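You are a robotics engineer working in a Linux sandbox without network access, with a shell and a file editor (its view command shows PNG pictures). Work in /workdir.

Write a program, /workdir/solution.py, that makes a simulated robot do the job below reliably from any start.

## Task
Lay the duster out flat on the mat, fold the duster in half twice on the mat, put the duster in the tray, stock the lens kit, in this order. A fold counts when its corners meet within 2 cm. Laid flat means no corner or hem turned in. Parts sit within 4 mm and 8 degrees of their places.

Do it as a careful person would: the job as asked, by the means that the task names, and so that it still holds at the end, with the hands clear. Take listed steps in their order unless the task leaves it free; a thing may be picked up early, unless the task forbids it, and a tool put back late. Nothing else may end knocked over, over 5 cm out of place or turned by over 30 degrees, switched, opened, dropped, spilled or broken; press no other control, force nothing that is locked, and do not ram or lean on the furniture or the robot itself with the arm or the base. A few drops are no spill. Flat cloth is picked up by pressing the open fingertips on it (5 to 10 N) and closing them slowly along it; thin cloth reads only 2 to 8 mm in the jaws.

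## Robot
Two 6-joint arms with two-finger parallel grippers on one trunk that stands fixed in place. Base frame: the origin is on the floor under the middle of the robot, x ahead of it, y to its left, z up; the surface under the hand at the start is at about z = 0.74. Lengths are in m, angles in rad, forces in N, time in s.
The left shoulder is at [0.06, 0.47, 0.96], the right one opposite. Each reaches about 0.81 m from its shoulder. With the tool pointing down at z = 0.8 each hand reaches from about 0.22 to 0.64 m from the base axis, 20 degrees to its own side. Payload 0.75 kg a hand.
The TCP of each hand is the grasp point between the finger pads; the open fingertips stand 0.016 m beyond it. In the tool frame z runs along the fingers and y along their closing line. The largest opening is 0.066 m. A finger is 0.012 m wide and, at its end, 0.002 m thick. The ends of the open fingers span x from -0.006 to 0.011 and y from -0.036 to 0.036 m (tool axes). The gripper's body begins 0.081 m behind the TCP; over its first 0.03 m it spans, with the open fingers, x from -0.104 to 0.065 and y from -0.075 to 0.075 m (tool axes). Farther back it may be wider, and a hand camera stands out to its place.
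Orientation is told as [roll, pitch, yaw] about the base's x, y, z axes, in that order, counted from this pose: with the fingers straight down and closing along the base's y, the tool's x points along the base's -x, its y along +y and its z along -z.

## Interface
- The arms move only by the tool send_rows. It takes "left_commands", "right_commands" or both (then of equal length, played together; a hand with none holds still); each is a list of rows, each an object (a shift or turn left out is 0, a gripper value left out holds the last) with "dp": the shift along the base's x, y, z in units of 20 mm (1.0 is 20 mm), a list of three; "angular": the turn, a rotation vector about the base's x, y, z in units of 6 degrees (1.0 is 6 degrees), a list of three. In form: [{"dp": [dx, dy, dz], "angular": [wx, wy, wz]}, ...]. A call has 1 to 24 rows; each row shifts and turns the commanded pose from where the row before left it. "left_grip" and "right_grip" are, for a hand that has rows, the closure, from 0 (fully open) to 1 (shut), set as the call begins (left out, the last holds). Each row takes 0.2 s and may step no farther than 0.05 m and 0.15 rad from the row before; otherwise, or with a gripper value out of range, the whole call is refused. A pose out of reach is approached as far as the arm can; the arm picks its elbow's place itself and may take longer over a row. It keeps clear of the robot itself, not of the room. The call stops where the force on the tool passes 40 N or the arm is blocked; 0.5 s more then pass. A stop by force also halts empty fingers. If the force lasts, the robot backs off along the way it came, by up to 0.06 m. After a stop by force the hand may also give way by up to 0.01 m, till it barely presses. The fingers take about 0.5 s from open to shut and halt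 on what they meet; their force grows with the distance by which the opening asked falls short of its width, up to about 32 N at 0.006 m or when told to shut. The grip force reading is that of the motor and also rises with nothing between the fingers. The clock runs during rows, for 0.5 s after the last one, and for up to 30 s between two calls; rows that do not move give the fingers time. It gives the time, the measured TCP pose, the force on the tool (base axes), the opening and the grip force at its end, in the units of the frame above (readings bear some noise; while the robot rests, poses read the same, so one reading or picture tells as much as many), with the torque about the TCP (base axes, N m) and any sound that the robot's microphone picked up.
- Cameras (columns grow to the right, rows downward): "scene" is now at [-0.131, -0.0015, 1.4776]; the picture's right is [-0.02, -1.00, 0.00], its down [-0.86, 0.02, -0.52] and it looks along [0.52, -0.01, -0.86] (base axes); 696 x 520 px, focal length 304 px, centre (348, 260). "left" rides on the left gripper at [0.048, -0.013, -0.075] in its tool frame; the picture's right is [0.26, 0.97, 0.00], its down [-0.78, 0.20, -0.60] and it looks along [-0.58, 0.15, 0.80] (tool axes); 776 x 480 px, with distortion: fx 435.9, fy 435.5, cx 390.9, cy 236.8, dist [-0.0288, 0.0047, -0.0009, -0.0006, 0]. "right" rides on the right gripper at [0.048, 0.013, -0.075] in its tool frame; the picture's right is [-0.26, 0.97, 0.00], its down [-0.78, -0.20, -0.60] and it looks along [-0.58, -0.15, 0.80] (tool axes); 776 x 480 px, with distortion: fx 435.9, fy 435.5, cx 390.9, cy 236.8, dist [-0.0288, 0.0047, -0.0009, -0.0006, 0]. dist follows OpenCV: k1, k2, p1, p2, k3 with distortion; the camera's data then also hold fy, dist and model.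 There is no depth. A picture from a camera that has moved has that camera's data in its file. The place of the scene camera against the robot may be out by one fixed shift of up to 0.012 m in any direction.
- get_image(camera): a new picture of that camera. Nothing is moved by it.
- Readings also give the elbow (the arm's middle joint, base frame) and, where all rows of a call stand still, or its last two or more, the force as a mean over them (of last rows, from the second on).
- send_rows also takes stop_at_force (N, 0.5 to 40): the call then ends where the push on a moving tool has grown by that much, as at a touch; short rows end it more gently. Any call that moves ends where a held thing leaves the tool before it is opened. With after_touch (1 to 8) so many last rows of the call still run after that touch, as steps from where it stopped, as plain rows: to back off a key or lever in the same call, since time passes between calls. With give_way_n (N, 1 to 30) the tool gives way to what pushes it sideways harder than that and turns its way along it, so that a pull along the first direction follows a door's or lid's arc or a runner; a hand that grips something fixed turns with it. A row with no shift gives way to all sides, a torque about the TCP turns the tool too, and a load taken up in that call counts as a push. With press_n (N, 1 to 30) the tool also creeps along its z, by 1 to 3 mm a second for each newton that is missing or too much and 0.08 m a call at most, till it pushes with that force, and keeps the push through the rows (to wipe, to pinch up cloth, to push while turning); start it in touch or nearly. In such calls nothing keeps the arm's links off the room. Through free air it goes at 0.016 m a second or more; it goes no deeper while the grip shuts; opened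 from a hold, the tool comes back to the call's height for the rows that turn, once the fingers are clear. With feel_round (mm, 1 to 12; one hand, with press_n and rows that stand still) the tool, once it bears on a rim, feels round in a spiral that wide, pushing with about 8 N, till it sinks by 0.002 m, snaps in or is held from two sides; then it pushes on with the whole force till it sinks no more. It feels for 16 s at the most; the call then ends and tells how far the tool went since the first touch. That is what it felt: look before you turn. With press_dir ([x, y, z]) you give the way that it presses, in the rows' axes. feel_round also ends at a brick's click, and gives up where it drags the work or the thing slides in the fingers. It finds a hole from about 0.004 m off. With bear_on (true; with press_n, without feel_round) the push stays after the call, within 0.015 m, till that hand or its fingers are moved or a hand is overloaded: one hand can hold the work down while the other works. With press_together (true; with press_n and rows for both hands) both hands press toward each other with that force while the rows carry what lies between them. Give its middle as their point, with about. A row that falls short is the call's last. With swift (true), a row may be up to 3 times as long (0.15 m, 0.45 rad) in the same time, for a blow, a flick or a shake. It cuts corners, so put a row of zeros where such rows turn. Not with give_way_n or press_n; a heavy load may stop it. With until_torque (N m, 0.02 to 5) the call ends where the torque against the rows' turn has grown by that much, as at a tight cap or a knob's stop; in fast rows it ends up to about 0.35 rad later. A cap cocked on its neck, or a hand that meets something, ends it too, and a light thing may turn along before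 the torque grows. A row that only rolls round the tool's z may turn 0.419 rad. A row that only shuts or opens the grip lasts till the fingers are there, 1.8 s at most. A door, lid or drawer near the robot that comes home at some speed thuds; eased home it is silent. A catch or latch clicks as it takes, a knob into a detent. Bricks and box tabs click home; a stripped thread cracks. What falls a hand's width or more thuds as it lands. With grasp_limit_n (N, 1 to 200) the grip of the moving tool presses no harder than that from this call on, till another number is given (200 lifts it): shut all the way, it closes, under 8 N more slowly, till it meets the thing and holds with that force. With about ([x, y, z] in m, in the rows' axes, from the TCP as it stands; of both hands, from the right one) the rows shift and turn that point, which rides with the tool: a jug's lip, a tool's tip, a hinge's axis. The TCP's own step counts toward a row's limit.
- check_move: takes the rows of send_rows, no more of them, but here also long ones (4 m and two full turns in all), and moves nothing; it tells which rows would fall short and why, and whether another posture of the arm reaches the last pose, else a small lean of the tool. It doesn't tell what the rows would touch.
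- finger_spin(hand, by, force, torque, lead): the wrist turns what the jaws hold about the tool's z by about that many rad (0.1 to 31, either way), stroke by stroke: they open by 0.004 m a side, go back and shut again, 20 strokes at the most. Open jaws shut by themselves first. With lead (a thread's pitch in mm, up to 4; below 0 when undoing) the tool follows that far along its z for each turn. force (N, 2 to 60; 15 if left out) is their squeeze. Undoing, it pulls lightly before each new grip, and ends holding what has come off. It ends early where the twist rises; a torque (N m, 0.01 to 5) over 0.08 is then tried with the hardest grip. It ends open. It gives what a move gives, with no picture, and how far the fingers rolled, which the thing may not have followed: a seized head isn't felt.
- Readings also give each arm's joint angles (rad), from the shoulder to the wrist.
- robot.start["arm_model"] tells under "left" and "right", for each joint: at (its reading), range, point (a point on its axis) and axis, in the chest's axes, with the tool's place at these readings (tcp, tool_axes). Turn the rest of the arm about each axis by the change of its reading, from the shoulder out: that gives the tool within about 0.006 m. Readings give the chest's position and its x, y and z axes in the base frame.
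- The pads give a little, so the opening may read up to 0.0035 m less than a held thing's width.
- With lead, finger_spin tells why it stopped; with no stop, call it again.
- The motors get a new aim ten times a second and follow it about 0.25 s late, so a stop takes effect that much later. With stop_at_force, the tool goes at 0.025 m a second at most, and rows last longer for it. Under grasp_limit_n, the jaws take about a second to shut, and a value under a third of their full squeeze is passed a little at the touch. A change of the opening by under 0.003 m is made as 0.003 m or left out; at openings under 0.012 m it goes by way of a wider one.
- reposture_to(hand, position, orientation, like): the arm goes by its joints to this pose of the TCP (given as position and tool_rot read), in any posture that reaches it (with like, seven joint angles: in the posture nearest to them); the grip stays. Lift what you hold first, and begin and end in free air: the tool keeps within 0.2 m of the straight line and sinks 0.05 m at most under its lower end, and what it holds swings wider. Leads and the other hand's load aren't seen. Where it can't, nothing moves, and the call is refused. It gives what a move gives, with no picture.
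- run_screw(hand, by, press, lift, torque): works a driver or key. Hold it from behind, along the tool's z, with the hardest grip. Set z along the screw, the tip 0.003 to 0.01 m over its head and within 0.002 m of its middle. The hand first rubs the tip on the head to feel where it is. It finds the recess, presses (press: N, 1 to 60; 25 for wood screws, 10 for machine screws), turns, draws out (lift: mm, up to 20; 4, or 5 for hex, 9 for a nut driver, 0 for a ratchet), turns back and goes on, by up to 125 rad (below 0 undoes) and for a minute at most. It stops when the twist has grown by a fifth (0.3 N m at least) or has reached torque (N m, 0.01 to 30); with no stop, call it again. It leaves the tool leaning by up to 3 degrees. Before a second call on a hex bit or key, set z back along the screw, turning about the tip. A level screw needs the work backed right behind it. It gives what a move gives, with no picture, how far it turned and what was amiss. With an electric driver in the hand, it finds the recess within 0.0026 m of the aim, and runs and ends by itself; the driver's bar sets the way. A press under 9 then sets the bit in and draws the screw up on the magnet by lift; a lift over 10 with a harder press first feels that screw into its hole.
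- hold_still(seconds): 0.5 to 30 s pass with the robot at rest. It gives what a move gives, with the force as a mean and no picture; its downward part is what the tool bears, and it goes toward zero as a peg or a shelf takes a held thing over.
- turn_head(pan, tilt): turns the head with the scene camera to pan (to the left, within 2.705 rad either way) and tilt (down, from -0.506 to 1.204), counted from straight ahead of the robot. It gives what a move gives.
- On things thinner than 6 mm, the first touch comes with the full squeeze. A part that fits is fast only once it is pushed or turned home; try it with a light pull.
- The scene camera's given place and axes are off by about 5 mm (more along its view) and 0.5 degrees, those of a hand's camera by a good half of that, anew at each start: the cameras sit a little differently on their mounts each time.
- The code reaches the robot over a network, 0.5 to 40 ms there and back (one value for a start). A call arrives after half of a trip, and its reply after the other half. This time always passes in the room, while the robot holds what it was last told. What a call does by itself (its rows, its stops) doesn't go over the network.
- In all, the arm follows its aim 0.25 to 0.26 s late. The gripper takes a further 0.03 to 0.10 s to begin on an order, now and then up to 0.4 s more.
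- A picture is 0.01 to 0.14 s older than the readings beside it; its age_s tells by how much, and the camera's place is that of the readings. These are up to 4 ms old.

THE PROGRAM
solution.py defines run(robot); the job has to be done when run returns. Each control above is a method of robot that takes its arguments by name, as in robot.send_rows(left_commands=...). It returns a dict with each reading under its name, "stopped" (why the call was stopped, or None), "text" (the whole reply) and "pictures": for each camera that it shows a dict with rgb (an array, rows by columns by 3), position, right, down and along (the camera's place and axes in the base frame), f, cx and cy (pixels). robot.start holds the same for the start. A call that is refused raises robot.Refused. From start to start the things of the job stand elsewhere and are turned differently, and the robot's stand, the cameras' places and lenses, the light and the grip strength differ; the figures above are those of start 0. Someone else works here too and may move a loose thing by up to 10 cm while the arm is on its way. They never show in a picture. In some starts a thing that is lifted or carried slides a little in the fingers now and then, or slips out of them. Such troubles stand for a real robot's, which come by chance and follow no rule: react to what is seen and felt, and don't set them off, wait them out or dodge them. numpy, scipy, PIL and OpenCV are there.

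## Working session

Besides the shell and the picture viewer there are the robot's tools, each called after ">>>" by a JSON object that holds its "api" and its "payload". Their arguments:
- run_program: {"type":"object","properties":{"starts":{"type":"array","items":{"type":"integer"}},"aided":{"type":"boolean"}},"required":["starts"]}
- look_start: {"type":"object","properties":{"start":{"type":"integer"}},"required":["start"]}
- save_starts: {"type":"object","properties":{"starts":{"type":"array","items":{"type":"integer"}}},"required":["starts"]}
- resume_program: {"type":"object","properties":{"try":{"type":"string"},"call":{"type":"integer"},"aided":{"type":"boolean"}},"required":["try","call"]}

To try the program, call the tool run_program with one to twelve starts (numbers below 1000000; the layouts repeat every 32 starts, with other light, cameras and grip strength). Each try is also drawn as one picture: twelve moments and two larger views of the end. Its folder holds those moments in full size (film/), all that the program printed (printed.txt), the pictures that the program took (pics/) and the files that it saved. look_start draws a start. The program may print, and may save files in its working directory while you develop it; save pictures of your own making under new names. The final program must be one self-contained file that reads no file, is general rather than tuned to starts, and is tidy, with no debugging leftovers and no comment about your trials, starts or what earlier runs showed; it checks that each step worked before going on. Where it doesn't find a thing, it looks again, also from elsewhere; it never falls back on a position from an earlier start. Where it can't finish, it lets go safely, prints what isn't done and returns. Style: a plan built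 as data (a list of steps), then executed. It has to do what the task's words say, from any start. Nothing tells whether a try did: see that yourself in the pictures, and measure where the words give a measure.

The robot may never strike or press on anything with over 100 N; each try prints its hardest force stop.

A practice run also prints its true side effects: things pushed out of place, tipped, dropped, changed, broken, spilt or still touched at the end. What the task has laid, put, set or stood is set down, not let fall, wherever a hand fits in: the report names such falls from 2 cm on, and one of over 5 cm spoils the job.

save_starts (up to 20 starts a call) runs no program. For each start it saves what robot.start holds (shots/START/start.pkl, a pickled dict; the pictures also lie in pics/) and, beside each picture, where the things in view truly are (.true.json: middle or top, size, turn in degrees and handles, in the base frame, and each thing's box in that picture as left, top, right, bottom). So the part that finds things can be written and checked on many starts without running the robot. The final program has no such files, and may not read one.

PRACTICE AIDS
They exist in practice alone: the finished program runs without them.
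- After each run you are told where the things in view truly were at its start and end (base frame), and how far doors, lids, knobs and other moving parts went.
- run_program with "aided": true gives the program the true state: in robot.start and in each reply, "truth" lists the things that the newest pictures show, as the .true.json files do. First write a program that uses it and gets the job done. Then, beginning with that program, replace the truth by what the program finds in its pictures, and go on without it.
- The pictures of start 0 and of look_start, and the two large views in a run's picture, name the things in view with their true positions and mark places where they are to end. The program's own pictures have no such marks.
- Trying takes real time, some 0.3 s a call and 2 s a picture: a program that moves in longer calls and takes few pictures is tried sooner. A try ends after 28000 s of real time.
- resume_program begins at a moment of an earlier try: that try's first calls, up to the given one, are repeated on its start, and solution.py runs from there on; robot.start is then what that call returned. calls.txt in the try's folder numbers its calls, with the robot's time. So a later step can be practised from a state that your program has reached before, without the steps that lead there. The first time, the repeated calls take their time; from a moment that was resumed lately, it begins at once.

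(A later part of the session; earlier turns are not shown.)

```bash
cd /workdir; python3 dev/m.py 016 5 380 v,h,s; grep -v "  pic" runs/016_start0/log.txt | cut -c1-260 | sed -n '9,$p'
```

```text
(1900, 1076)
  > 16 91.5 l [0.254, 0.414, 1.057] [-10, 10] F[1.5, 0.3, 0.8] w0.0658/0.1 r [0.254, -0.326, 1.051] [31, 10] F[1.6, 0.8, -1.2] w0.066/0.1  
TOP  [[[0.273, 0.204, 0.741], [0.267, -0.057, 0.748], [0.556, -0.053, 0.742], [0.533, 0.188, 0.753]], 0.74, 0.78] 0.0742
  > 18 92.3 l [0.254, 0.414, 1.057] [-10, 10] F[0.8, -1.1, 1.8] w0.0658/0.1 r [0.254, -0.326, 1.051] [31, 10] F[0.4, 1.5, -1.4] w0.066/0.2  
  > 19 96.0 l [0.271, 0.211, 0.804] [-90, 0] F[-0.6, -0.9, 1.2] w0.0658/0.1 r [0.267, -0.067, 0.804] [89, 1] F[0.5, 0.8, 0.6] w0.066/0.1  
  > 22 97.2 l [0.295, 0.199, 0.775] [-90, -1] F[-1.8, 1.6, 1.6] w0.0398/0.0 r [0.285, -0.047, 0.773] [90, 0] F[-2.2, -3.0, -0.2] w0.04/0.1  
  > 23 97.9 l [0.299, 0.195, 0.766] [-90, 0] F[-1.8, 2.0, 0.7] w0.0398/0.0 r [0.289, -0.044, 0.765] [90, 0] F[-2.8, -3.1, 0.7] w0.04/0.1  
  > 24 100.2 l [0.299, 0.194, 0.759] [-90, 0] F[-2.3, 1.6, 5.8] w0.0396/0.1 r [0.295, -0.041, 0.76] [90, 0] F[-1.1, -3.6, 11.2] w0.0403/0.6  
  > 25 101.6 l [0.301, 0.193, 0.759] [-90, 0] F[-2.5, 1.7, 9.4] w0.0403/1.6 r [0.296, -0.041, 0.76] [90, 0] F[-1.5, -3.0, 8.7] w0.04/0.1  
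  > 26 102.7 l [0.299, 0.193, 0.758] [-90, 0] F[-1.7, 2.8, 3.9] w0.0398/0.2 r [0.295, -0.041, 0.759] [90, 0] F[-1.8, -1.6, 11.0] w0.0396/0.1  
level {'left': -0.0092, 'right': 0.0795} {'left': [0.8218, 0.7424], 'right': [0.8266, 0.7427]}
  > 27 103.8 l [0.3, 0.193, 0.758] [-90, 0] F[-3.4, 4.3, 10.5] w0.0398/0.5 r [0.295, -0.041, 0.758] [90, 0] F[-0.1, -1.3, 9.8] w0.0396/0.1  
level {'left': -0.0092, 'right': 0.0795} {'left': [-0.0925, 0.742], 'right': [0.4247, 0.7425]}
  > 30 109.4 l [0.302, 0.193, 0.758] [-90, 0] F[-1.6, 1.5, 8.8] w0.0025/3.4 r [0.295, -0.04, 0.759] [90, 0] F[0.6, -0.4, 8.0] w0.003/2.8  
  > 31 110.5 l [0.299, 0.197, 0.802] [-90, -1] F[0.1, 0.2, -1.2] w0.0018/31.7 r [0.292, -0.047, 0.797] [90, -1] F[-0.1, 0.4, -1.2] w0.0018/32.2  
pinched True
  > 34 113.2 l [0.424, 0.16, 1.112] [-80, 9] F[-4.0, 2.4, -2.5] w0.0018/32.1 r [0.428, -0.043, 1.105] [79, 22] F[4.4, 4.4, 3.0] w0.0018/31.7  
stretch 0.1955 1.0015
  > 35 117.3 l [0.425, 0.199, 1.109] [-81, 8] F[-3.2, 1.0, -3.3] w0.0018/32.4 r [0.425, -0.085, 1.106] [81, 22] F[-0.2, 0.7, -0.5] w0.0018/32.0 stopped in row 18 (left hand): the force on the tool changed by as much as was asked; the commanded  
stretch 0.2751 -0.1346
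  > 36 118.5 l [0.424, 0.199, 1.108] [-81, 8] F[-3.0, 1.2, -2.5] w0.0018/32.0 r [0.423, -0.084, 1.101] [81, 22] F[-2.7, -1.1, -2.6] w0.0018/32.4 stopped in row 4 (right hand): the force on the tool changed by as much as was asked; the commanded  
stretch 0.275 -1.1541
  > 37 119.8 l [0.425, 0.199, 1.107] [-81, 8] F[-3.4, 0.8, -2.7] w0.0018/31.6 r [0.422, -0.084, 1.096] [82, 22] F[-2.8, -1.6, -2.9] w0.0018/32.2 stopped in row 4 (right hand): the force on the tool changed by as much as was asked; the commanded  
stretch 0.2753 -1.2091
  > 38 121.1 l [0.424, 0.199, 1.107] [-81, 8] F[-2.9, 0.7, -3.5] w0.0018/32.6 r [0.421, -0.084, 1.091] [82, 22] F[-0.4, 1.3, -0.7] w0.0018/32.4 stopped in row 4 (right hand): the force on the tool changed by as much as was asked; the commanded  
stretch 0.2751 0.3206
  > 39 122.3 l [0.424, 0.199, 1.11] [-81, 8] F[-3.0, 1.2, -2.6] w0.0018/31.5 r [0.42, -0.084, 1.089] [82, 22] F[-2.7, -1.9, -2.1] w0.0018/32.0 stopped in row 4 (right hand): the force on the tool changed by as much as was asked; the commanded  
stretch 0.2754 -1.5433
  > 40 123.6 l [0.424, 0.198, 1.108] [-81, 8] F[-2.8, 0.9, -2.1] w0.0018/32.2 r [0.418, -0.084, 1.083] [83, 22] F[-2.5, -1.4, -3.7] w0.0018/32.0 stopped in row 4 (right hand): the force on the tool changed by as much as was asked; the commanded  
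stretch 0.2753 -1.1801
  > 41 124.9 l [0.423, 0.198, 1.109] [-81, 8] F[-2.2, 0.5, -0.3] w0.0018/31.8 r [0.418, -0.083, 1.08] [83, 22] F[0.9, 1.2, 1.1] w0.0018/31.7 stopped in row 4 (right hand): the force on the tool changed by as much as was asked; the commanded  
stretch 0.2747 0.3396
  > 42 126.4 l [0.42, 0.198, 1.104] [-82, 8] F[-2.7, 0.8, -1.6] w0.0018/31.6 r [0.414, -0.085, 1.076] [84, 22] F[-2.1, 0.0, -0.5] w0.0018/31.9 stopped in row 5 (left hand): the force on the tool changed by as much as was asked; the commanded p 
{'name': 'duster', 'centre': [0.418, 0.07, 0.962], 'corners': [[0.411, -0.095, 1.053], [0.43, -0.086, 1.012], [0.45, 0.231, 0.837], [0.417, 0.217, 1.084]], 'top_z': 1.099, 'own_corners': [[0.408, 0.2, 1.074], [0.407, -0.088, 1.04], [0.432, -0.053, 0.804], [0.4
  > 44 131.8 l [0.414, 0.209, 0.878] [-80, 7] F[2.7, -2.4, -1.2] w0.0018/31.6 r [0.416, -0.06, 0.872] [81, 7] F[3.9, 2.9, -0.4] w0.0018/31.8  
  > 45 133.8 l [0.313, 0.209, 0.797] [-89, 8] F[-0.2, -0.1, 0.8] w0.0018/32.2 r [0.31, -0.061, 0.789] [90, 7] F[1.8, 3.2, -1.0] w0.0018/32.0  
  > 46 134.9 l [0.31, 0.205, 0.773] [-90, 8] F[-1.1, 1.0, 0.9] w0.0018/32.1 r [0.311, -0.056, 0.78] [90, 8] F[-1.6, -2.8, 0.3] w0.0018/32.4  
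  > 47 135.6 l [0.309, 0.206, 0.771] [-90, 8] F[-1.2, 1.7, 0.4] w0.0018/31.9 r [0.311, -0.055, 0.773] [90, 8] F[-1.5, -3.4, 2.5] w0.0018/32.4  
  > 48 136.3 l [0.311, 0.203, 0.772] [-90, 8] F[-1.0, 2.1, 0.8] w0.0018/31.9 r [0.313, -0.053, 0.773] [90, 8] F[-1.3, -2.7, 2.2] w0.0018/32.1  
  > 51 137.5 l [0.31, 0.202, 0.772] [-90, 8] F[-2.0, 0.9, 1.3] w0.0499/0.1 r [0.312, -0.052, 0.771] [90, 8] F[-1.1, -0.8, 0.4] w0.0497/0.2  
  > 54 138.9 l [0.254, 0.201, 0.768] [-90, 8] F[1.5, -0.9, -2.3] w0.0499/0.1 r [0.253, -0.053, 0.763] [91, 8] F[1.5, 2.5, -2.4] w0.0497/0.2  
  > 55 140.1 l [0.278, 0.203, 0.815] [-90, 7] F[0.3, -0.5, -2.0] w0.0499/0.0 r [0.279, -0.056, 0.808] [90, 7] F[-1.0, -0.3, -2.0] w0.0497/0.2  
  > 58 144.3 l [0.255, 0.414, 1.053] [-10, 10] F[0.7, -0.1, -1.7] w0.0499/0.1 r [0.255, -0.319, 1.067] [31, 11] F[1.3, 2.0, 0.9] w0.0497/0.1  
TOP  [[[0.302, 0.208, 0.741], [0.31, -0.068, 0.742], [0.561, -0.084, 0.746], [0.556, 0.231, 0.751]], 0.85, 0.771] 0.0861
```

View /workdir/pics/a.png

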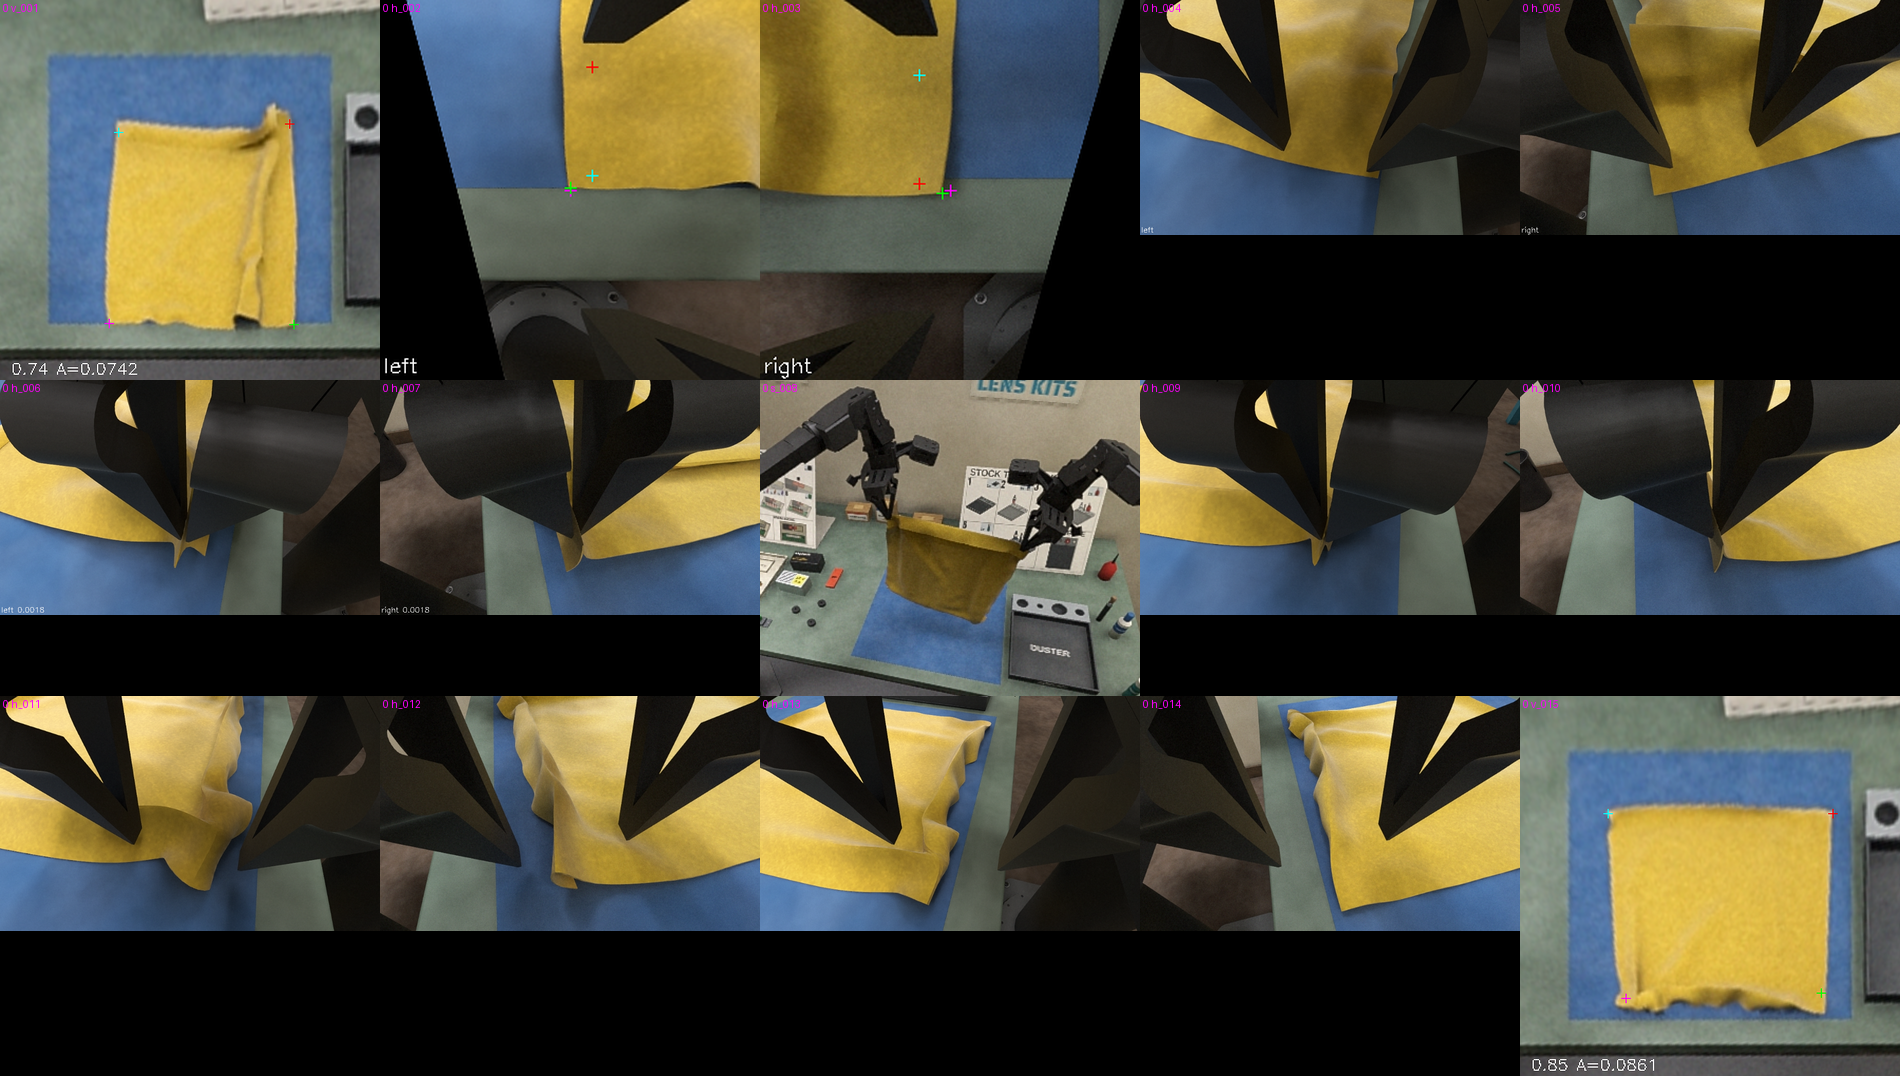

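```bash
cd /workdir; ls; ls src dev; cat build.sh; cat src/05_dev.py src/10_geometry.py
```

```text
__pycache__
build.sh
dev
pics
runs
shots
solution.py
src
start0
dev:
e1.py
e2.py
e3.py
e4.py
e5.py
e6.py
e7.py
e8.py
grid.py
job1.py
lib0.py
lib1.py
lib2.py
lib3.py
m.py
mont.py
vis1.py
x1.py
x2.py

src:
05_dev.py
10_geometry.py
20_pictures.py
30_arms.py
40_pinch.py
#!/bin/bash
# usage: build.sh [extra files] : development build
cd /workdir; cat src/05_dev.py src/[1-9]*.py "$@" > solution.py; echo; echo 'run = dev(run)' >> solution.py; python3 -m py_compile solution.py && echo built
import time, pickle, traceback
import numpy as np, cv2
_T0=time.time(); _log=open('log.txt','w'); _N=[0]; TRUTH={}; _calls=[0]
def _f(x):
    if isinstance(x,np.ndarray): return np.round(x,3).tolist()
    if isinstance(x,(float,np.floating)): return round(float(x),4)
    if isinstance(x,(list,tuple)): return [_f(y) for y in x]
    if isinstance(x,dict): return {k:_f(y) for k,y in x.items()}
    return x
def log(*a): print(*[_f(x) for x in a],file=_log,flush=True)
def show(rig,hands):
    L=rig.state
    log('  >',_calls[0],L['time'],*[f"{h[0]} {_f(rig.pose(h)[:3])} {rig.pose(h)[3:].round().astype(int).tolist()} F{L[h+'_contact_force']} w{L[h+'_width']}/{L[h+'_grip_force']}" for h in hands],(L['stopped'] or '')[:100],'SHORT '+L['text'][L['text'].find('short by')-90:][:160].replace('\n',' ') if 'short by' in L['text'] else '')
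def save(name,rgb,marks=(),text='',scale=1):
    im=cv2.resize(np.ascontiguousarray(rgb),None,fx=scale,fy=scale,interpolation=cv2.INTER_CUBIC)
    for i,m in enumerate(marks):
        if np.abs(m).max()<1e4: cv2.drawMarker(im,tuple(int(round((v+0.5)*scale)) for v in m),[(255,0,255),(0,255,0),(255,0,0),(0,255,255)][i%4],0,9,1)
    if im.shape[:2]==(480,776): im=np.ascontiguousarray(im[::-1,::-1])
    cv2.putText(im,text,(2,im.shape[0]-6),0,0.5,(255,255,255))
    _N[0]+=1; cv2.imwrite(f'{name}_{_N[0]:03d}.png',im[...,::-1]); log('  pic',f'{name}_{_N[0]:03d}',text,'rt',round(time.time()-_T0))
def dump(name,obj): pickle.dump(obj,open(f'{name}_{_N[0]:03d}.pkl','wb'))
class Spy:
    def __init__(s,r): s._r=r; s.start=r.start; s.Refused=r.Refused; s._t(r.start)
    def _t(s,o):
        for t in o.get('truth') or []: TRUTH[t['name']+('2' if t['name']=='tray' and 'top' in t else '')]=t
    def __getattr__(s,k):
        def f(**kw):
            _calls[0]+=1; o=getattr(s._r,k)(**kw); s._t(o); return o
        return f
def dev(fn):
    def run(robot):
        try: fn(Spy(robot))
        except Exception: log(traceback.format_exc()); print('EXC')
    return run
"""Spread the duster, fold it twice, lay it in the tray and stock the lens kit.

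Lengths are in metres, angles in degrees, places in the base frame.  A hand's
pose is (x, y, z, yaw, tilt): the fingers lean by tilt towards the heading yaw,
and close at right angles to that heading.
"""
from dataclasses import dataclass

import cv2
import numpy as np
from numpy.linalg import norm
from scipy.optimize import least_squares
from scipy.spatial.transform import Rotation

HANDS = ("left", "right")
SHOULDER = {"left": np.array([0.06, 0.47, 0.96]), "right": np.array([0.06, -0.47, 0.96])}
UPPER_ARM, FOREARM, WRIST_TO_TCP = 0.3059, 0.3, 0.2
FINGERTIP, FULL_OPENING = 0.016, 0.066
PARKED = {"left": (0.25, 0.42, 1.05, -10, 10), "right": (0.25, -0.33, 1.05, 30, 10)}
UP = np.array([0.0, 0.0, 1.0])
FINGERS_DOWN = np.diag([-1.0, 1.0, -1.0])

TABLE = 0.741
MAT_HALF = np.array([0.19, 0.20])


class Failed(Exception):
    """A step could not be done."""


# ---------------------------------------------------------------- geometry

def unit(v):
    return np.asarray(v, float) / norm(v)


def heading(v):
    return np.degrees(np.arctan2(v[1], v[0]))


def towards(angle):
    return np.array([np.cos(np.radians(angle)), np.sin(np.radians(angle))])


def wrap(angle):
    return (angle + 180) % 360 - 180


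def at(p, z):
    return np.array([p[0], p[1], z], float)


def bearing(hand, p):
    return heading(np.asarray(p)[:2] - SHOULDER[hand][:2])


def turn(rotvec):
    return Rotation.from_rotvec(rotvec).as_matrix()


def turn_between(a, b):
    return Rotation.from_matrix(b @ a.T).as_rotvec()


def tool_axes(yaw, tilt):
    return Rotation.from_euler("ZY", [yaw, -tilt], degrees=True).as_matrix() @ FINGERS_DOWN


def tips_at(p, z, yaw, tilt):
    """The pose that has the lowest edge of the fingertips over p at height z."""
    edge = [np.interp(tilt, [-8, 8], [-0.005, 0.009]), 0, FINGERTIP]
    return np.r_[at(p, z) - tool_axes(yaw, tilt) @ edge, yaw, tilt]


def posture(hand, p, axes):
    """Joint angles (rad) for a pose, and the tool's twist per radian of each joint."""
    shoulder, along = SHOULDER[hand], axes[:, 2]
    wrist = p - WRIST_TO_TCP * along
    span = wrist - shoulder
    length = np.clip(norm(span), 0.05, UPPER_ARM + FOREARM - 1e-4)
    outward = unit(at(span, 0))
    sideways = np.cross(UP, outward)
    lean = np.arctan2(span @ outward, span[2]) - np.arccos(
        (UPPER_ARM ** 2 + length ** 2 - FOREARM ** 2) / (2 * UPPER_ARM * length))
    bend = np.arccos((length ** 2 - UPPER_ARM ** 2 - FOREARM ** 2) / (2 * UPPER_ARM * FOREARM))
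    elbow = shoulder + UPPER_ARM * (outward * np.sin(lean) + UP * np.cos(lean))
    forearm = outward * np.sin(lean + bend) + UP * np.cos(lean + bend)
    hinge = unit(np.cross(forearm, along) + 1e-9)
    angles = np.array([
        np.arctan2(span[1], span[0]), lean, bend,
        np.arctan2(sideways @ along, np.cross(sideways, forearm) @ along),
        np.arccos(np.clip(forearm @ along, -1, 1)),
        np.arctan2(np.cross(hinge, axes[:, 1]) @ along, hinge @ axes[:, 1])])
    about = np.array([UP, sideways, sideways, forearm, hinge, along])
    levers = p - np.array([shoulder, shoulder, elbow, wrist, wrist, wrist])
    return angles, np.c_[about, np.cross(about, levers)].T


def reachable(hand, pose):
    """Whether a pose keeps clear of joint limits, full stretch and a straight wrist."""
    angles, _ = posture(hand, np.asarray(pose[:3], float), tool_axes(*pose[3:]))
    return bool(np.all(angles > [-1.7, -1.5, 0.4, -1.5, 0.22, -2.85])
                and np.all(angles < [1.7, 1.37, 2.45, 1.5, 2.05, 2.85]))


def within_reach(hand, pose):
    """The pose with the nearest tilt at which it is reachable, or None."""
    tilt = pose[4]
    for other in sorted(np.r_[tilt, -20:81:2], key=lambda t: abs(t - tilt)):
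        if reachable(hand, (*pose[:4], other)):
            return np.r_[pose[:4], other]
    return None
```

```bash
cd /workdir; cat src/20_pictures.py src/30_arms.py
```

```text
# ---------------------------------------------------------------- pictures

@dataclass
class View:
    """A picture with its camera; the columns of axes are right, down and along."""
    rgb: np.ndarray
    position: np.ndarray
    axes: np.ndarray
    lens: np.ndarray
    distortion: np.ndarray

    @classmethod
    def of(cls, picture):
        lens = [[picture["f"], 0, picture["cx"] - 0.5],
                [0, picture.get("fy", picture["f"]), picture["cy"] - 0.5], [0, 0, 1]]
        return cls(np.ascontiguousarray(picture["rgb"]), np.array(picture["position"], float),
                   np.column_stack([picture["right"], picture["down"], picture["along"]]),
                   np.array(lens, float), np.array(picture.get("dist", np.zeros(5)), float))

    def moved(self, twist, pivot):
        rotation = turn(twist[:3])
        return View(self.rgb, pivot + twist[3:] + rotation @ (self.position - pivot),
                    rotation @ self.axes, self.lens, self.distortion)

    def project(self, points):
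        local = (np.asarray(points, float) - self.position) @ self.axes
        depth = np.maximum(local[..., 2], 1e-4)
        x, y = local[..., 0] / depth, local[..., 1] / depth
        k1, k2, p1, p2, k3 = self.distortion
        r2 = np.minimum(x * x + y * y, 3)
        gain = 1 + r2 * (k1 + r2 * (k2 + r2 * k3))
        x, y = (x * gain + 2 * p1 * x * y + p2 * (r2 + 2 * x * x),
                y * gain + 2 * p2 * x * y + p1 * (r2 + 2 * y * y))
        return np.stack([x, y], -1) * self.lens.diagonal()[:2] + self.lens[:2, 2]

    def rays(self, pixels):
        pixels = np.asarray(pixels, float)
        flat = cv2.undistortPoints(pixels.reshape(-1, 1, 2), self.lens, self.distortion)
        return flat.reshape(pixels.shape) @ self.axes[:, :2].T + self.axes[:, 2]

    def on_plane(self, pixels, z=TABLE):
        rays = self.rays(pixels)
        return self.position + rays * (z - self.position[2]) / rays[..., 2:]

    def from_above(self, centre, half, cell, z=TABLE):
        """The plane at height z round centre, as a map with +x up and +y to the left."""
        steps = half - (np.arange(round(2 * half / cell)) + 0.5) * cell
        grid = np.stack(np.broadcast_arrays(centre[0] + steps[:, None], centre[1] + steps, z), -1)
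        pixels = np.clip(self.project(grid), -1e4, 1e4).astype(np.float32)
        return Map(cv2.remap(self.rgb, pixels[..., 0], pixels[..., 1], cv2.INTER_CUBIC),
                   np.asarray(centre[:2]) + half - cell / 2, cell)


@dataclass
class Map:
    rgb: np.ndarray
    origin: np.ndarray
    cell: float

    def places(self, pixels):
        return self.origin - np.asarray(pixels)[..., ::-1] * self.cell

    def pixels(self, places):
        return ((self.origin - np.asarray(places)[..., :2]) / self.cell)[..., ::-1]


def channels(rgb):
    return cv2.split(cv2.GaussianBlur(rgb, (0, 0), 0.8).astype(np.float32) + 1)


def grown(mask, size):
    return cv2.dilate(mask.astype(np.uint8), np.ones((size, size))) > 0


def opened(mask, size):
    return cv2.morphologyEx(mask.astype(np.uint8), cv2.MORPH_OPEN, np.ones((size, size))) > 0


def largest(mask):
    count, labels, stats, _ = cv2.connectedComponentsWithStats(mask.astype(np.uint8))
    return labels == 1 + np.argmax(stats[1:, 4]) if count > 1 else mask


def pixels_of(mask):
    return np.argwhere(mask)[:, ::-1].astype(float)


def duster_mask(rgb):
    r, g, b = channels(rgb)
    return (r - b > 0.30 * r) & (r > g) & (g > 0.62 * r) & (g - b > 0.2 * r) & (r > 50)


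def mat_mask(rgb):
    r, g, b = channels(rgb)
    return largest(opened((b > 1.08 * g) & (b > 1.3 * r) & (b > 50), 3))


def mat_border(rgb):
    """Pixels where the mat meets the bare table."""
    r, g, b = channels(rgb)
    mat = mat_mask(rgb)
    bare = opened((g > 1.03 * b) & (g > 0.97 * r) & (g > 60), 5)
    border = mat & grown(~mat, 3) & grown(bare, 9) & ~grown(duster_mask(rgb), 17)
    pixels = pixels_of(border)
    return pixels[::max(1, len(pixels) // 150)]


def off_border(view, pixels, mat):
    """How far, in pixels, seen points are from the mat's outline."""
    points = view.on_plane(pixels)
    gap = np.max(np.abs(points[:, :2] - mat) - MAT_HALF, axis=1)
    sight = points - view.position
    return gap * view.lens[0, 0] * -sight[:, 2] / np.sum(sight ** 2, axis=1)


# ---------------------------------------------------------------- the robot

class Rig:
    """Moves the arms and takes pictures, correcting both by what calibrate found."""

    def __init__(self, robot):
        self.robot, self.state = robot, robot.start
        self.errors = {camera: np.zeros(9) for camera in ("scene", *HANDS)}

    def reading(self, hand):
        axes = Rotation.from_euler("xyz", self.state[hand + "_tool_rot"]).as_matrix() @ FINGERS_DOWN
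        return np.array(self.state[hand + "_position"]), axes

    def corrected(self, hand, p, axes, sign=1):
        twist = sign * posture(hand, p, axes)[1] @ self.errors[hand][:6]
        return p + twist[3:], turn(twist[:3]) @ axes

    def tool(self, hand):
        return self.corrected(hand, *self.reading(hand))

    def tips(self, hand):
        p, axes = self.tool(hand)
        return p + FINGERTIP * axes[:, 2]

    def pose(self, hand):
        p, axes = self.tool(hand)
        yaw = wrap(heading(axes[:, 1]) - 90)
        return np.r_[p, yaw, np.degrees(np.arctan2(axes[:2, 2] @ towards(yaw), -axes[2, 2]))]

    def width(self, hand):
        return self.state[hand + "_width"]

    def force(self, hand):
        return np.array(self.state[hand + "_contact_force"])

    def shot(self, camera):
        """An uncorrected view, and a function that corrects it for given errors."""
        view = View.of(self.robot.get_image(camera=camera)["pictures"][camera])
        if camera == "scene":
            return view, lambda errors: view.moved(errors[:6], view.position)
        p, axes = self.reading(camera)
        twists = posture(camera, p, axes)[1]
        return view, lambda errors: view.moved(
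            twists @ errors[:6] + np.r_[0, 0, 0, axes @ errors[6:]], p)

    def look(self, camera):
        return self.shot(camera)[1](self.errors[camera])

    def send(self, rows, grip=None, **options):
        """Play rows of (shift, turn) for each hand; grip gives openings. True if all were played."""
        for hand, opening in (grip or {}).items():
            options[hand + "_grip"] = 1 - opening / FULL_OPENING
        for first in range(0, max(map(len, rows.values())), 24):
            commands = {hand + "_commands": [{"dp": list(shift / 0.02), "angular": list(np.degrees(spin) / 6)}
                                             for shift, spin in steps[first:first + 24]]
                        for hand, steps in rows.items()}
            self.state = self.robot.send_rows(**commands, **options)
            show(self, rows)  #D
            if self.state["stopped"] or "short by" in self.state["text"]:
                return False
        return True

    def shift(self, shifts, step=0.02, rows=1, **options):
        rows = max(rows, *(int(np.ceil(norm(shift) / step)) for shift in shifts.values()))
        return self.send({hand: [(np.asarray(shift, float) / rows, np.zeros(3))] * rows
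                          for hand, shift in shifts.items()}, **options)

    def stay(self, hands, rows=1, **options):
        return self.shift({hand: np.zeros(3) for hand in hands}, rows=rows, **options)

    def move(self, paths, step=0.04, **options):
        """Take each hand through its poses (one, or as many as the other's), tilting it where reach needs that."""
        paths = {hand: np.vstack([self.pose(hand), path]) for hand, path in paths.items()}
        dense = {hand: [] for hand in paths}
        for leg in range(1, max(map(len, paths.values()))):
            count = 1 + int(max(max(norm(change[:3]) / step, norm(change[3:]) / 6)
                                for change in (path[leg] - path[leg - 1] for path in paths.values())))
            for hand, path in paths.items():
                for pose in np.linspace(path[leg - 1], path[leg], count + 1)[1:]:
                    fitted = within_reach(hand, pose)
                    dense[hand].append(pose if fitted is None else fitted)
        rows = {}
        for hand, poses in dense.items():
            stations = [self.reading(hand)] + [self.corrected(hand, pose[:3], tool_axes(*pose[3:]), -1) for pose in poses]
            rows[hand] = [(b[0] - a[0], turn_between(a[1], b[1])) for a, b in zip(stations, stations[1:])]
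        split = {hand: [] for hand in rows}
        for together in zip(*rows.values()):
            parts = 1 + int(max(max(norm(shift) / 0.049, norm(spin) / 0.145) for shift, spin in together))
            for hand, (shift, spin) in zip(rows, together):
                split[hand] += [(shift / parts, spin / parts)] * parts
        return self.send(split, **options)

    def settle(self, poses, within=0.0015, **options):
        """Repeat a short move till the soft joints have really got there."""
        for _ in range(4):
            misses = [self.pose(hand) - pose for hand, pose in poses.items()]
            if all(norm(miss[:3]) < within and norm(miss[3:]) < 500 * within for miss in misses):
                break
            self.move(poses, step=0.02, **options)

    def rise(self, hands, z):
        self.shift({hand: UP * max(0.0, z - self.pose(hand)[2]) for hand in hands}, step=0.03)

    def park(self, hands=HANDS):
        self.move({hand: [np.r_[self.pose(hand)[:2], max(self.pose(hand)[2], 0.93), self.pose(hand)[3:]],
                          PARKED[hand]] for hand in hands})

    def calibrate(self, shots, mat):
        """Fit the errors of joints and cameras, and the mat's place, to views of the mat's border."""
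        joints = np.r_[np.radians([0.5, 0.5, 0.5, 2, 2, 3]), [0.002] * 3]
        spread = np.r_[np.radians([0.5] * 3), [0.01] * 6, joints, joints]
        cameras = ("scene", *HANDS)
        seen = [(cameras.index(camera), correct, mat_border(view.rgb)) for camera, view, correct in shots]

        def misfit(x):
            errors = (x[2:] * spread).reshape(3, 9)
            return np.concatenate([off_border(correct(errors[i]), pixels, mat + x[:2] / 100) * 0.2
                                   for i, correct, pixels in seen if len(pixels) > 20] + [x[2:] * 0.5])

        x = least_squares(misfit, np.zeros(29), loss="soft_l1", f_scale=0.5).x
        self.errors = dict(zip(cameras, (x[2:] * spread).reshape(3, 9)))
        log("calibrated", mat + x[:2] / 100, [(c, np.degrees(e[:6]).round(1).tolist(), (e[6:] * 1000).round().tolist()) if c != "scene" else (np.degrees(e[:3]).round(1).tolist(), (e[3:6] * 1000).round().tolist()) for c, e in self.errors.items()], "rms px", np.sqrt(np.mean(misfit(x)[:-27] ** 2)) * 5, [len(s[2]) for s in seen])  #D
        return mat + x[:2] / 100


SURVEY = [
    {"left": (-0.08, 0.17, 0.97, -55, 0), "right": (-0.17, -0.24, 0.97, 50, 10)},
    {"left": (0.02, 0.20, 0.88, -115, 0), "right": (-0.13, -0.20, 0.88, 5, 20)},
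    {"left": (0.0, 0.07, 0.88, 15, 10), "right": (-0.15, -0.22, 0.88, 95, 15)},
]


def survey(rig):
    """Find the mat, and calibrate the arms and cameras on it. Returns its centre."""
    rig.move({hand: PARKED[hand] for hand in HANDS}, grip=dict.fromkeys(HANDS, FULL_OPENING))
    for pan, tilt in [(0.22, 0.9), (0.0, 1.0), (0.45, 0.9)]:
        rig.state = rig.robot.turn_head(pan=pan, tilt=tilt)
        shots = [("scene", *rig.shot("scene"))]
        table = shots[0][1].from_above([0.5, 0.2], 0.45, 0.002)
        places = table.places(pixels_of(mat_mask(table.rgb)))
        if len(places) and np.all(np.abs(np.ptp(places, axis=0) - 2 * MAT_HALF) < 0.06):
            break
    else:
        raise Failed("the mat was not found")
    mat = (places.min(0) + places.max(0)) / 2
    for poses in SURVEY:
        rig.move({hand: np.add(pose, [*mat, 0, 0, 0]) for hand, pose in poses.items()})
        rig.stay(HANDS)
        shots += [(hand, *rig.shot(hand)) for hand in HANDS]
    return rig.calibrate(shots, mat)
```

```bash
cd /workdir; cat src/40_pinch.py dev/x2.py dev/m.py
```

```text
# ---------------------------------------------------------------- taking hold of cloth

PRESS = {"press_n": 7, "press_dir": [0, 0, -1]}


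@dataclass
class Hold:
    """A tip of the cloth, the way it points, and the heading that the pinched pleat should have."""
    point: np.ndarray
    outward: np.ndarray
    pleat: float
    opening: float = 0.04


def wrist_for(hand, point, pleat, leeway=50):
    """(cost, yaw, tilt) of the best way to stand the fingertips on a point, or None."""
    ahead = bearing(hand, point)
    margin = 0.02 * towards(ahead)
    options = []
    for off in range(-leeway, leeway + 1, 10):
        for yaw in (ahead + wrap(pleat + off - ahead), ahead + wrap(pleat + off + 180 - ahead)):
            if abs(yaw - ahead) > 115:
                continue
            for tilt in range(0, 46, 3):
                if all(reachable(hand, tips_at(point + margin * side, z, yaw, tilt))
                       for side, z in [(1, TABLE), (-1, TABLE), (0, TABLE + 0.06)]):
                    options.append((abs(off) + 0.3 * tilt + 0.1 * abs(yaw - ahead), yaw, tilt))
                    break
    return min(options, default=None)


def roll_of(rig, hand):
    return np.degrees(np.arcsin(rig.tool(hand)[1][2, 1]))


def rock(rig, rolls, rows):
    """Press the fingertips down while rolling them. Returns each hand's roll and height."""
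    still = np.zeros(3)
    rig.send({hand: [(still, at(towards(rig.pose(hand)[3]), 0) * np.radians(roll - roll_of(rig, hand)) / 2)] * 2
              + [(still, still)] * rows for hand, roll in rolls.items()}, **PRESS)
    return {hand: (roll_of(rig, hand), rig.tips(hand)[2]) for hand in rolls}


def press_level(rig, hands):
    """Press both fingertips of each hand on the table: it sits lowest where they are level."""
    one = rock(rig, dict.fromkeys(hands, -4), 7)
    other = rock(rig, dict.fromkeys(hands, 4), 2)
    level = {hand: np.clip((one[hand][0] + other[hand][0]) / 2 + np.degrees(
        (one[hand][1] - other[hand][1]) / (rig.width(hand) + 0.002)), -3, 3) for hand in hands}
    got = rock(rig, level, 1)
    log("level", level, got)  #D
    if any(abs(got[hand][0] - level[hand]) > 0.5 for hand in hands):
        got = rock(rig, level, 1)
        log("level", level, got)  #D


def pinch_spot(rig, hand, hold, yaw):
    """Where to close the jaws, from a close look at the cloth's tip."""
    patch = rig.look(hand).from_above(hold.point, 0.07, 0.0005, TABLE + 0.002)
    mask = opened(duster_mask(patch.rgb), 5)
    cloth = patch.places(pixels_of(mask))
    near = cloth[norm(cloth - hold.point, axis=1) < 0.03]
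    if len(near) < 50:
        save("h", patch.rgb, [patch.pixels(hold.point)], hand + " none")  #D
        return None
    tip = near[np.argmax(near @ hold.outward)]
    inward = unit(cloth[norm(cloth - tip, axis=1) < 0.025].mean(0) - tip)
    across, steps = towards(yaw + 90), np.arange(-0.04, 0.0401, 0.001)
    for depth in np.arange(0.012, 0.03, 0.002):
        line = tip + depth * inward + steps[:, None] * across
        columns, rows = np.clip(patch.pixels(line).round().astype(int), 0, len(mask) - 1).T
        covered = steps[mask[rows, columns]]
        if len(covered) > 700 * hold.opening:
            break
    if len(covered) == 0:
        return None
    slack = (np.ptp(covered) - hold.opening) / 2 - 0.005
    middle = (covered[0] + covered[-1]) / 2
    spot = tip + depth * inward + across * (middle - np.clip(middle, -slack, slack) if slack > 0 else middle)
    save("h", patch.rgb, patch.pixels(np.array([hold.point, tip, spot + across * hold.opening / 2, spot - across * hold.opening / 2])), hand)  #D
    return spot


def holding(rig, hand):
    return rig.width(hand) > 0.0005


def pinch(rig, holds):
    """Pinch up the cloth at each hand's hold. True if every hand has it."""
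    wrists = {hand: wrist_for(hand, hold.point, hold.pleat)[1:] for hand, hold in holds.items()}
    rig.rise(holds, 0.88)
    rig.move({hand: [tips_at(hold.point, 0.86, *wrists[hand]),
                     tips_at(hold.point - 0.008 * towards(wrists[hand][0]), 0.785, *wrists[hand])]
              for hand, hold in holds.items()}, grip=dict.fromkeys(holds, FULL_OPENING))
    waiting = list(holds)
    for attempt in range(3):
        spots = {hand: pinch_spot(rig, hand, holds[hand], wrists[hand][0]) for hand in waiting}
        if any(spot is None for spot in spots.values()):
            return False
        poses = {hand: tips_at(spot, TABLE + 0.009, *wrists[hand]) for hand, spot in spots.items()}
        rig.move({hand: pose + [0, 0, 0.012, 0, 0] for hand, pose in poses.items()}, step=0.015,
                 grip={hand: holds[hand].opening for hand in waiting})
        rig.settle(poses, 0.002)
        press_level(rig, waiting)
        for hand in waiting: save("h", rig.look(hand).rgb, text=hand)  #D
        if not rig.stay(waiting, grip=dict.fromkeys(waiting, 0), **PRESS):
            rig.stay(waiting, grip=dict.fromkeys(waiting, 0), **PRESS)
        rig.shift({hand: 0.055 * UP for hand in waiting})
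        for hand in waiting: save("h", rig.look(hand).rgb, text=f"{hand} {rig.width(hand)}")  #D
        waiting = [hand for hand in waiting if not holding(rig, hand)]
        if not waiting:
            return True
        for hand in waiting:
            holds[hand].opening = min(FULL_OPENING, holds[hand].opening + 0.013)
        rig.move({hand: tips_at(holds[hand].point, 0.785, *wrists[hand]) for hand in waiting},
                 grip=dict.fromkeys(waiting, FULL_OPENING))
    return False


def span(rig):
    return norm(rig.tips("left") - rig.tips("right"))


def stretch(rig, most):
    """Part the hands till the cloth is taut. Returns the width between them."""
    apart = unit(rig.tips("left") - rig.tips("right"))
    for _ in range(8):
        tension = (rig.force("right") - rig.force("left")) @ apart / 2
        log("stretch", span(rig), tension)  #D
        if tension > 7 or span(rig) > most or not all(holding(rig, hand) for hand in HANDS):
            break
        way = apart * (most + 0.01 - span(rig)) / 2
        rig.shift({"left": way, "right": -way}, step=0.003, stop_at_force=6)
    return span(rig)
def top(rig,mat,tag=''):
    v=rig.look('scene'); m=v.from_above(mat,0.27,0.0015); t=TRUTH.get('duster')
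    A=largest(duster_mask(m.rgb)).sum()*0.0015**2
    log('TOP',tag,t and (t['own_corners'],t['lies_open'],t['top_z']),A)
    save('v',m.rgb,[m.pixels(v.on_plane(v.project(p))) for p in t['own_corners']] if t else [],f"{tag} {t and t['lies_open']} A={A:.4f}")
def both(x,z,w,yr,yaw=80,tilt=8):
    return {'left':tips_at((x,yr+w),z,-yaw,tilt),'right':tips_at((x,yr),z,yaw,tilt)}
def path(rig,*ws,**kw):
    P=[both(*w) for w in ws]; rig.move({h:[p[h] for p in P] for h in HANDS},**kw)
def run(robot):
    rig=Rig(robot); mat=survey(rig); rig.park(); top(rig,mat)
    ok=pinch(rig,{'left':Hold(np.array([0.273,0.204]),towards(135),90),'right':Hold(np.array([0.267,-0.057]),towards(-135),90)})
    log('pinched',ok); w=span(rig); yr=mat[1]-0.15; xn=mat[0]-0.19
    path(rig,(0.33,0.92,w,yr),(0.42,1.09,w-0.01,yr))
    w=stretch(rig,0.34); save('s',rig.look('scene').rgb[40:340,200:560]); log(TRUTH['duster'])
    w-=0.004
    path(rig,(xn+0.35,1.08,w,yr,60),(xn+0.31,1.01,w,yr,60),(xn+0.16,0.88,w,yr,80),(xn+0.04,0.775,w,yr,90),step=0.025)
    rig.settle(both(xn+0.04,0.755,w,yr,90),0.003)
    for h in HANDS: save('h',rig.look(h).rgb)
    rig.stay(HANDS,grip=dict.fromkeys(HANDS,0.05))
    for h in HANDS: save('h',rig.look(h).rgb)
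    rig.shift({h:np.array([-0.06,0,0.0]) for h in HANDS},step=0.015)
    rig.shift({h:np.array([0.03,0,0.05]) for h in HANDS})
    for h in HANDS: save('h',rig.look(h).rgb)
    rig.park(); top(rig,mat)
import sys,glob,os,re
from PIL import Image, ImageDraw
# m.py run cols width prefixes [first last] : montage in shooting order; cols=0 gives one row per start
run,cols,w,pre=sys.argv[1],int(sys.argv[2]),int(sys.argv[3]),sys.argv[4].split(',')
lo,hi=(int(sys.argv[5]),int(sys.argv[6])) if len(sys.argv)>5 else (0,999)
ds=[d for r in run.split(',') for d in sorted(glob.glob('/workdir/runs/'+(r+'_*' if '_' not in r else r.replace('_','_start'))),key=lambda d:int(d.split('start')[1]))]
num=lambda f:int(f[-7:-4])
rows=[sorted([f for p in pre for f in glob.glob(f'{d}/{p}_[0-9][0-9][0-9].png') if lo<=num(f)<=hi],key=num) for d in ds]
if cols: rows=[r[i:i+cols] for r in rows for i in range(0,len(r),cols)]
rows=[r for r in rows if r]
def load(f):
    im=Image.open(f).convert('RGB'); im=im.resize((w,int(im.size[1]*w/im.size[0])),Image.LANCZOS)
    ImageDraw.Draw(im).text((3,2),f.split('start')[1].replace('/',' ')[:-4],fill=(255,0,255)); return im
ims=[[load(f) for f in r] for r in rows]; hs=[max(i.size[1] for i in r) for r in ims]
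W=Image.new('RGB',(w*max(map(len,rows)),sum(hs)))
for y,r in enumerate(ims):
    for x,im in enumerate(r): W.paste(im,(x*w,sum(hs[:y])))
W.save('/workdir/pics/a.png'); print(W.size)
```

```bash
cd /workdir; ls runs; ls runs/016_start0; python3 dev/m.py 016 4 400 v,s,h; cat shots/0/pics/000_scene.true.json | head -80
```

```text
002_start1
004_start0
005_start4
006_start1
006_start10
006_start2
006_start4
007_start1
007_start10
007_start14
007_start17
007_start2
007_start4
008_start1
008_start14
008_start17
008_start4
009_start0
009_start1
009_start12
009_start14
009_start17
009_start4
010_start0
010_start1
010_start12
010_start14
010_start2
010_start4
011_start0
012_start0
012_start1
012_start12
012_start2
013_start0
014_start0
015_start0
016_start0
calls.txt
film
film.png
h_002.png
h_003.png
h_004.png
h_005.png
h_006.png
h_007.png
h_009.png
h_010.png
h_011.png
h_012.png
h_013.png
h_014.png
log.txt
pics
printed.txt
s_008.png
solution.py
v_001.png
v_015.png
(1600, 1380)
{"time_s": 0.0, "things": [{"name": "duster", "centre": [0.465, 0.035, 0.756], "corners": [[0.449, -0.105, 0.743], [0.477, -0.115, 0.741], [0.514, 0.131, 0.749], [0.442, 0.126, 0.747]], "top_z": 0.803, "own_corners": [[0.46, 0.122, 0.741], [0.512, 0.048, 0.754], [0.449, -0.105, 0.743], [0.418, 0.025, 0.745]], "lies_open": 0.19, "box": [300, 202, 380, 232]}, {"name": "mat", "top": [0.463, 0.089, 0.741], "size": [0.4, 0.38], "yaw": -90.0}, {"name": "tray", "top": [0.403, -0.236, 0.744], "size": [0.206, 0.206], "yaw": -90.0}, {"name": "lens spray bottle", "centre": [0.498, -0.416, 0.788], "size": [0.032, 0.032, 0.096], "yaw": -163.0, "tilt": 0, "foot_top_z": [0.74, 0.836], "box": [469, 186, 489, 213]}, {"name": "lens brush", "centre": [0.546, -0.381, 0.79], "size": [0.016, 0.016, 0.101], "yaw": -57.0, "tilt":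 0, "foot_top_z": [0.74, 0.841], "box": [457, 174, 472, 200]}, {"name": "air blower", "centre": [0.737, -0.421, 0.79], "size": [0.042, 0.042, 0.1], "yaw": 53.0, "tilt": 0, "foot_top_z": [0.74, 0.84], "box": [454, 145, 470, 162]}, {"name": "swab tube", "centre": [0.309, -0.417, 0.78], "size": [0.024, 0.024, 0.081], "yaw": 154.0, "tilt": 0, "foot_top_z": [0.74, 0.821], "box": [486, 240, 507, 263]}, {"name": "tray", "centre": [0.435, -0.236, 0.752], "size": [0.216, 0.28, 0.024], "yaw": -90.0, "tilt": 0, "foot_top_z": [0.74, 0.764], "box": [382, 187, 468, 266]}]}
```

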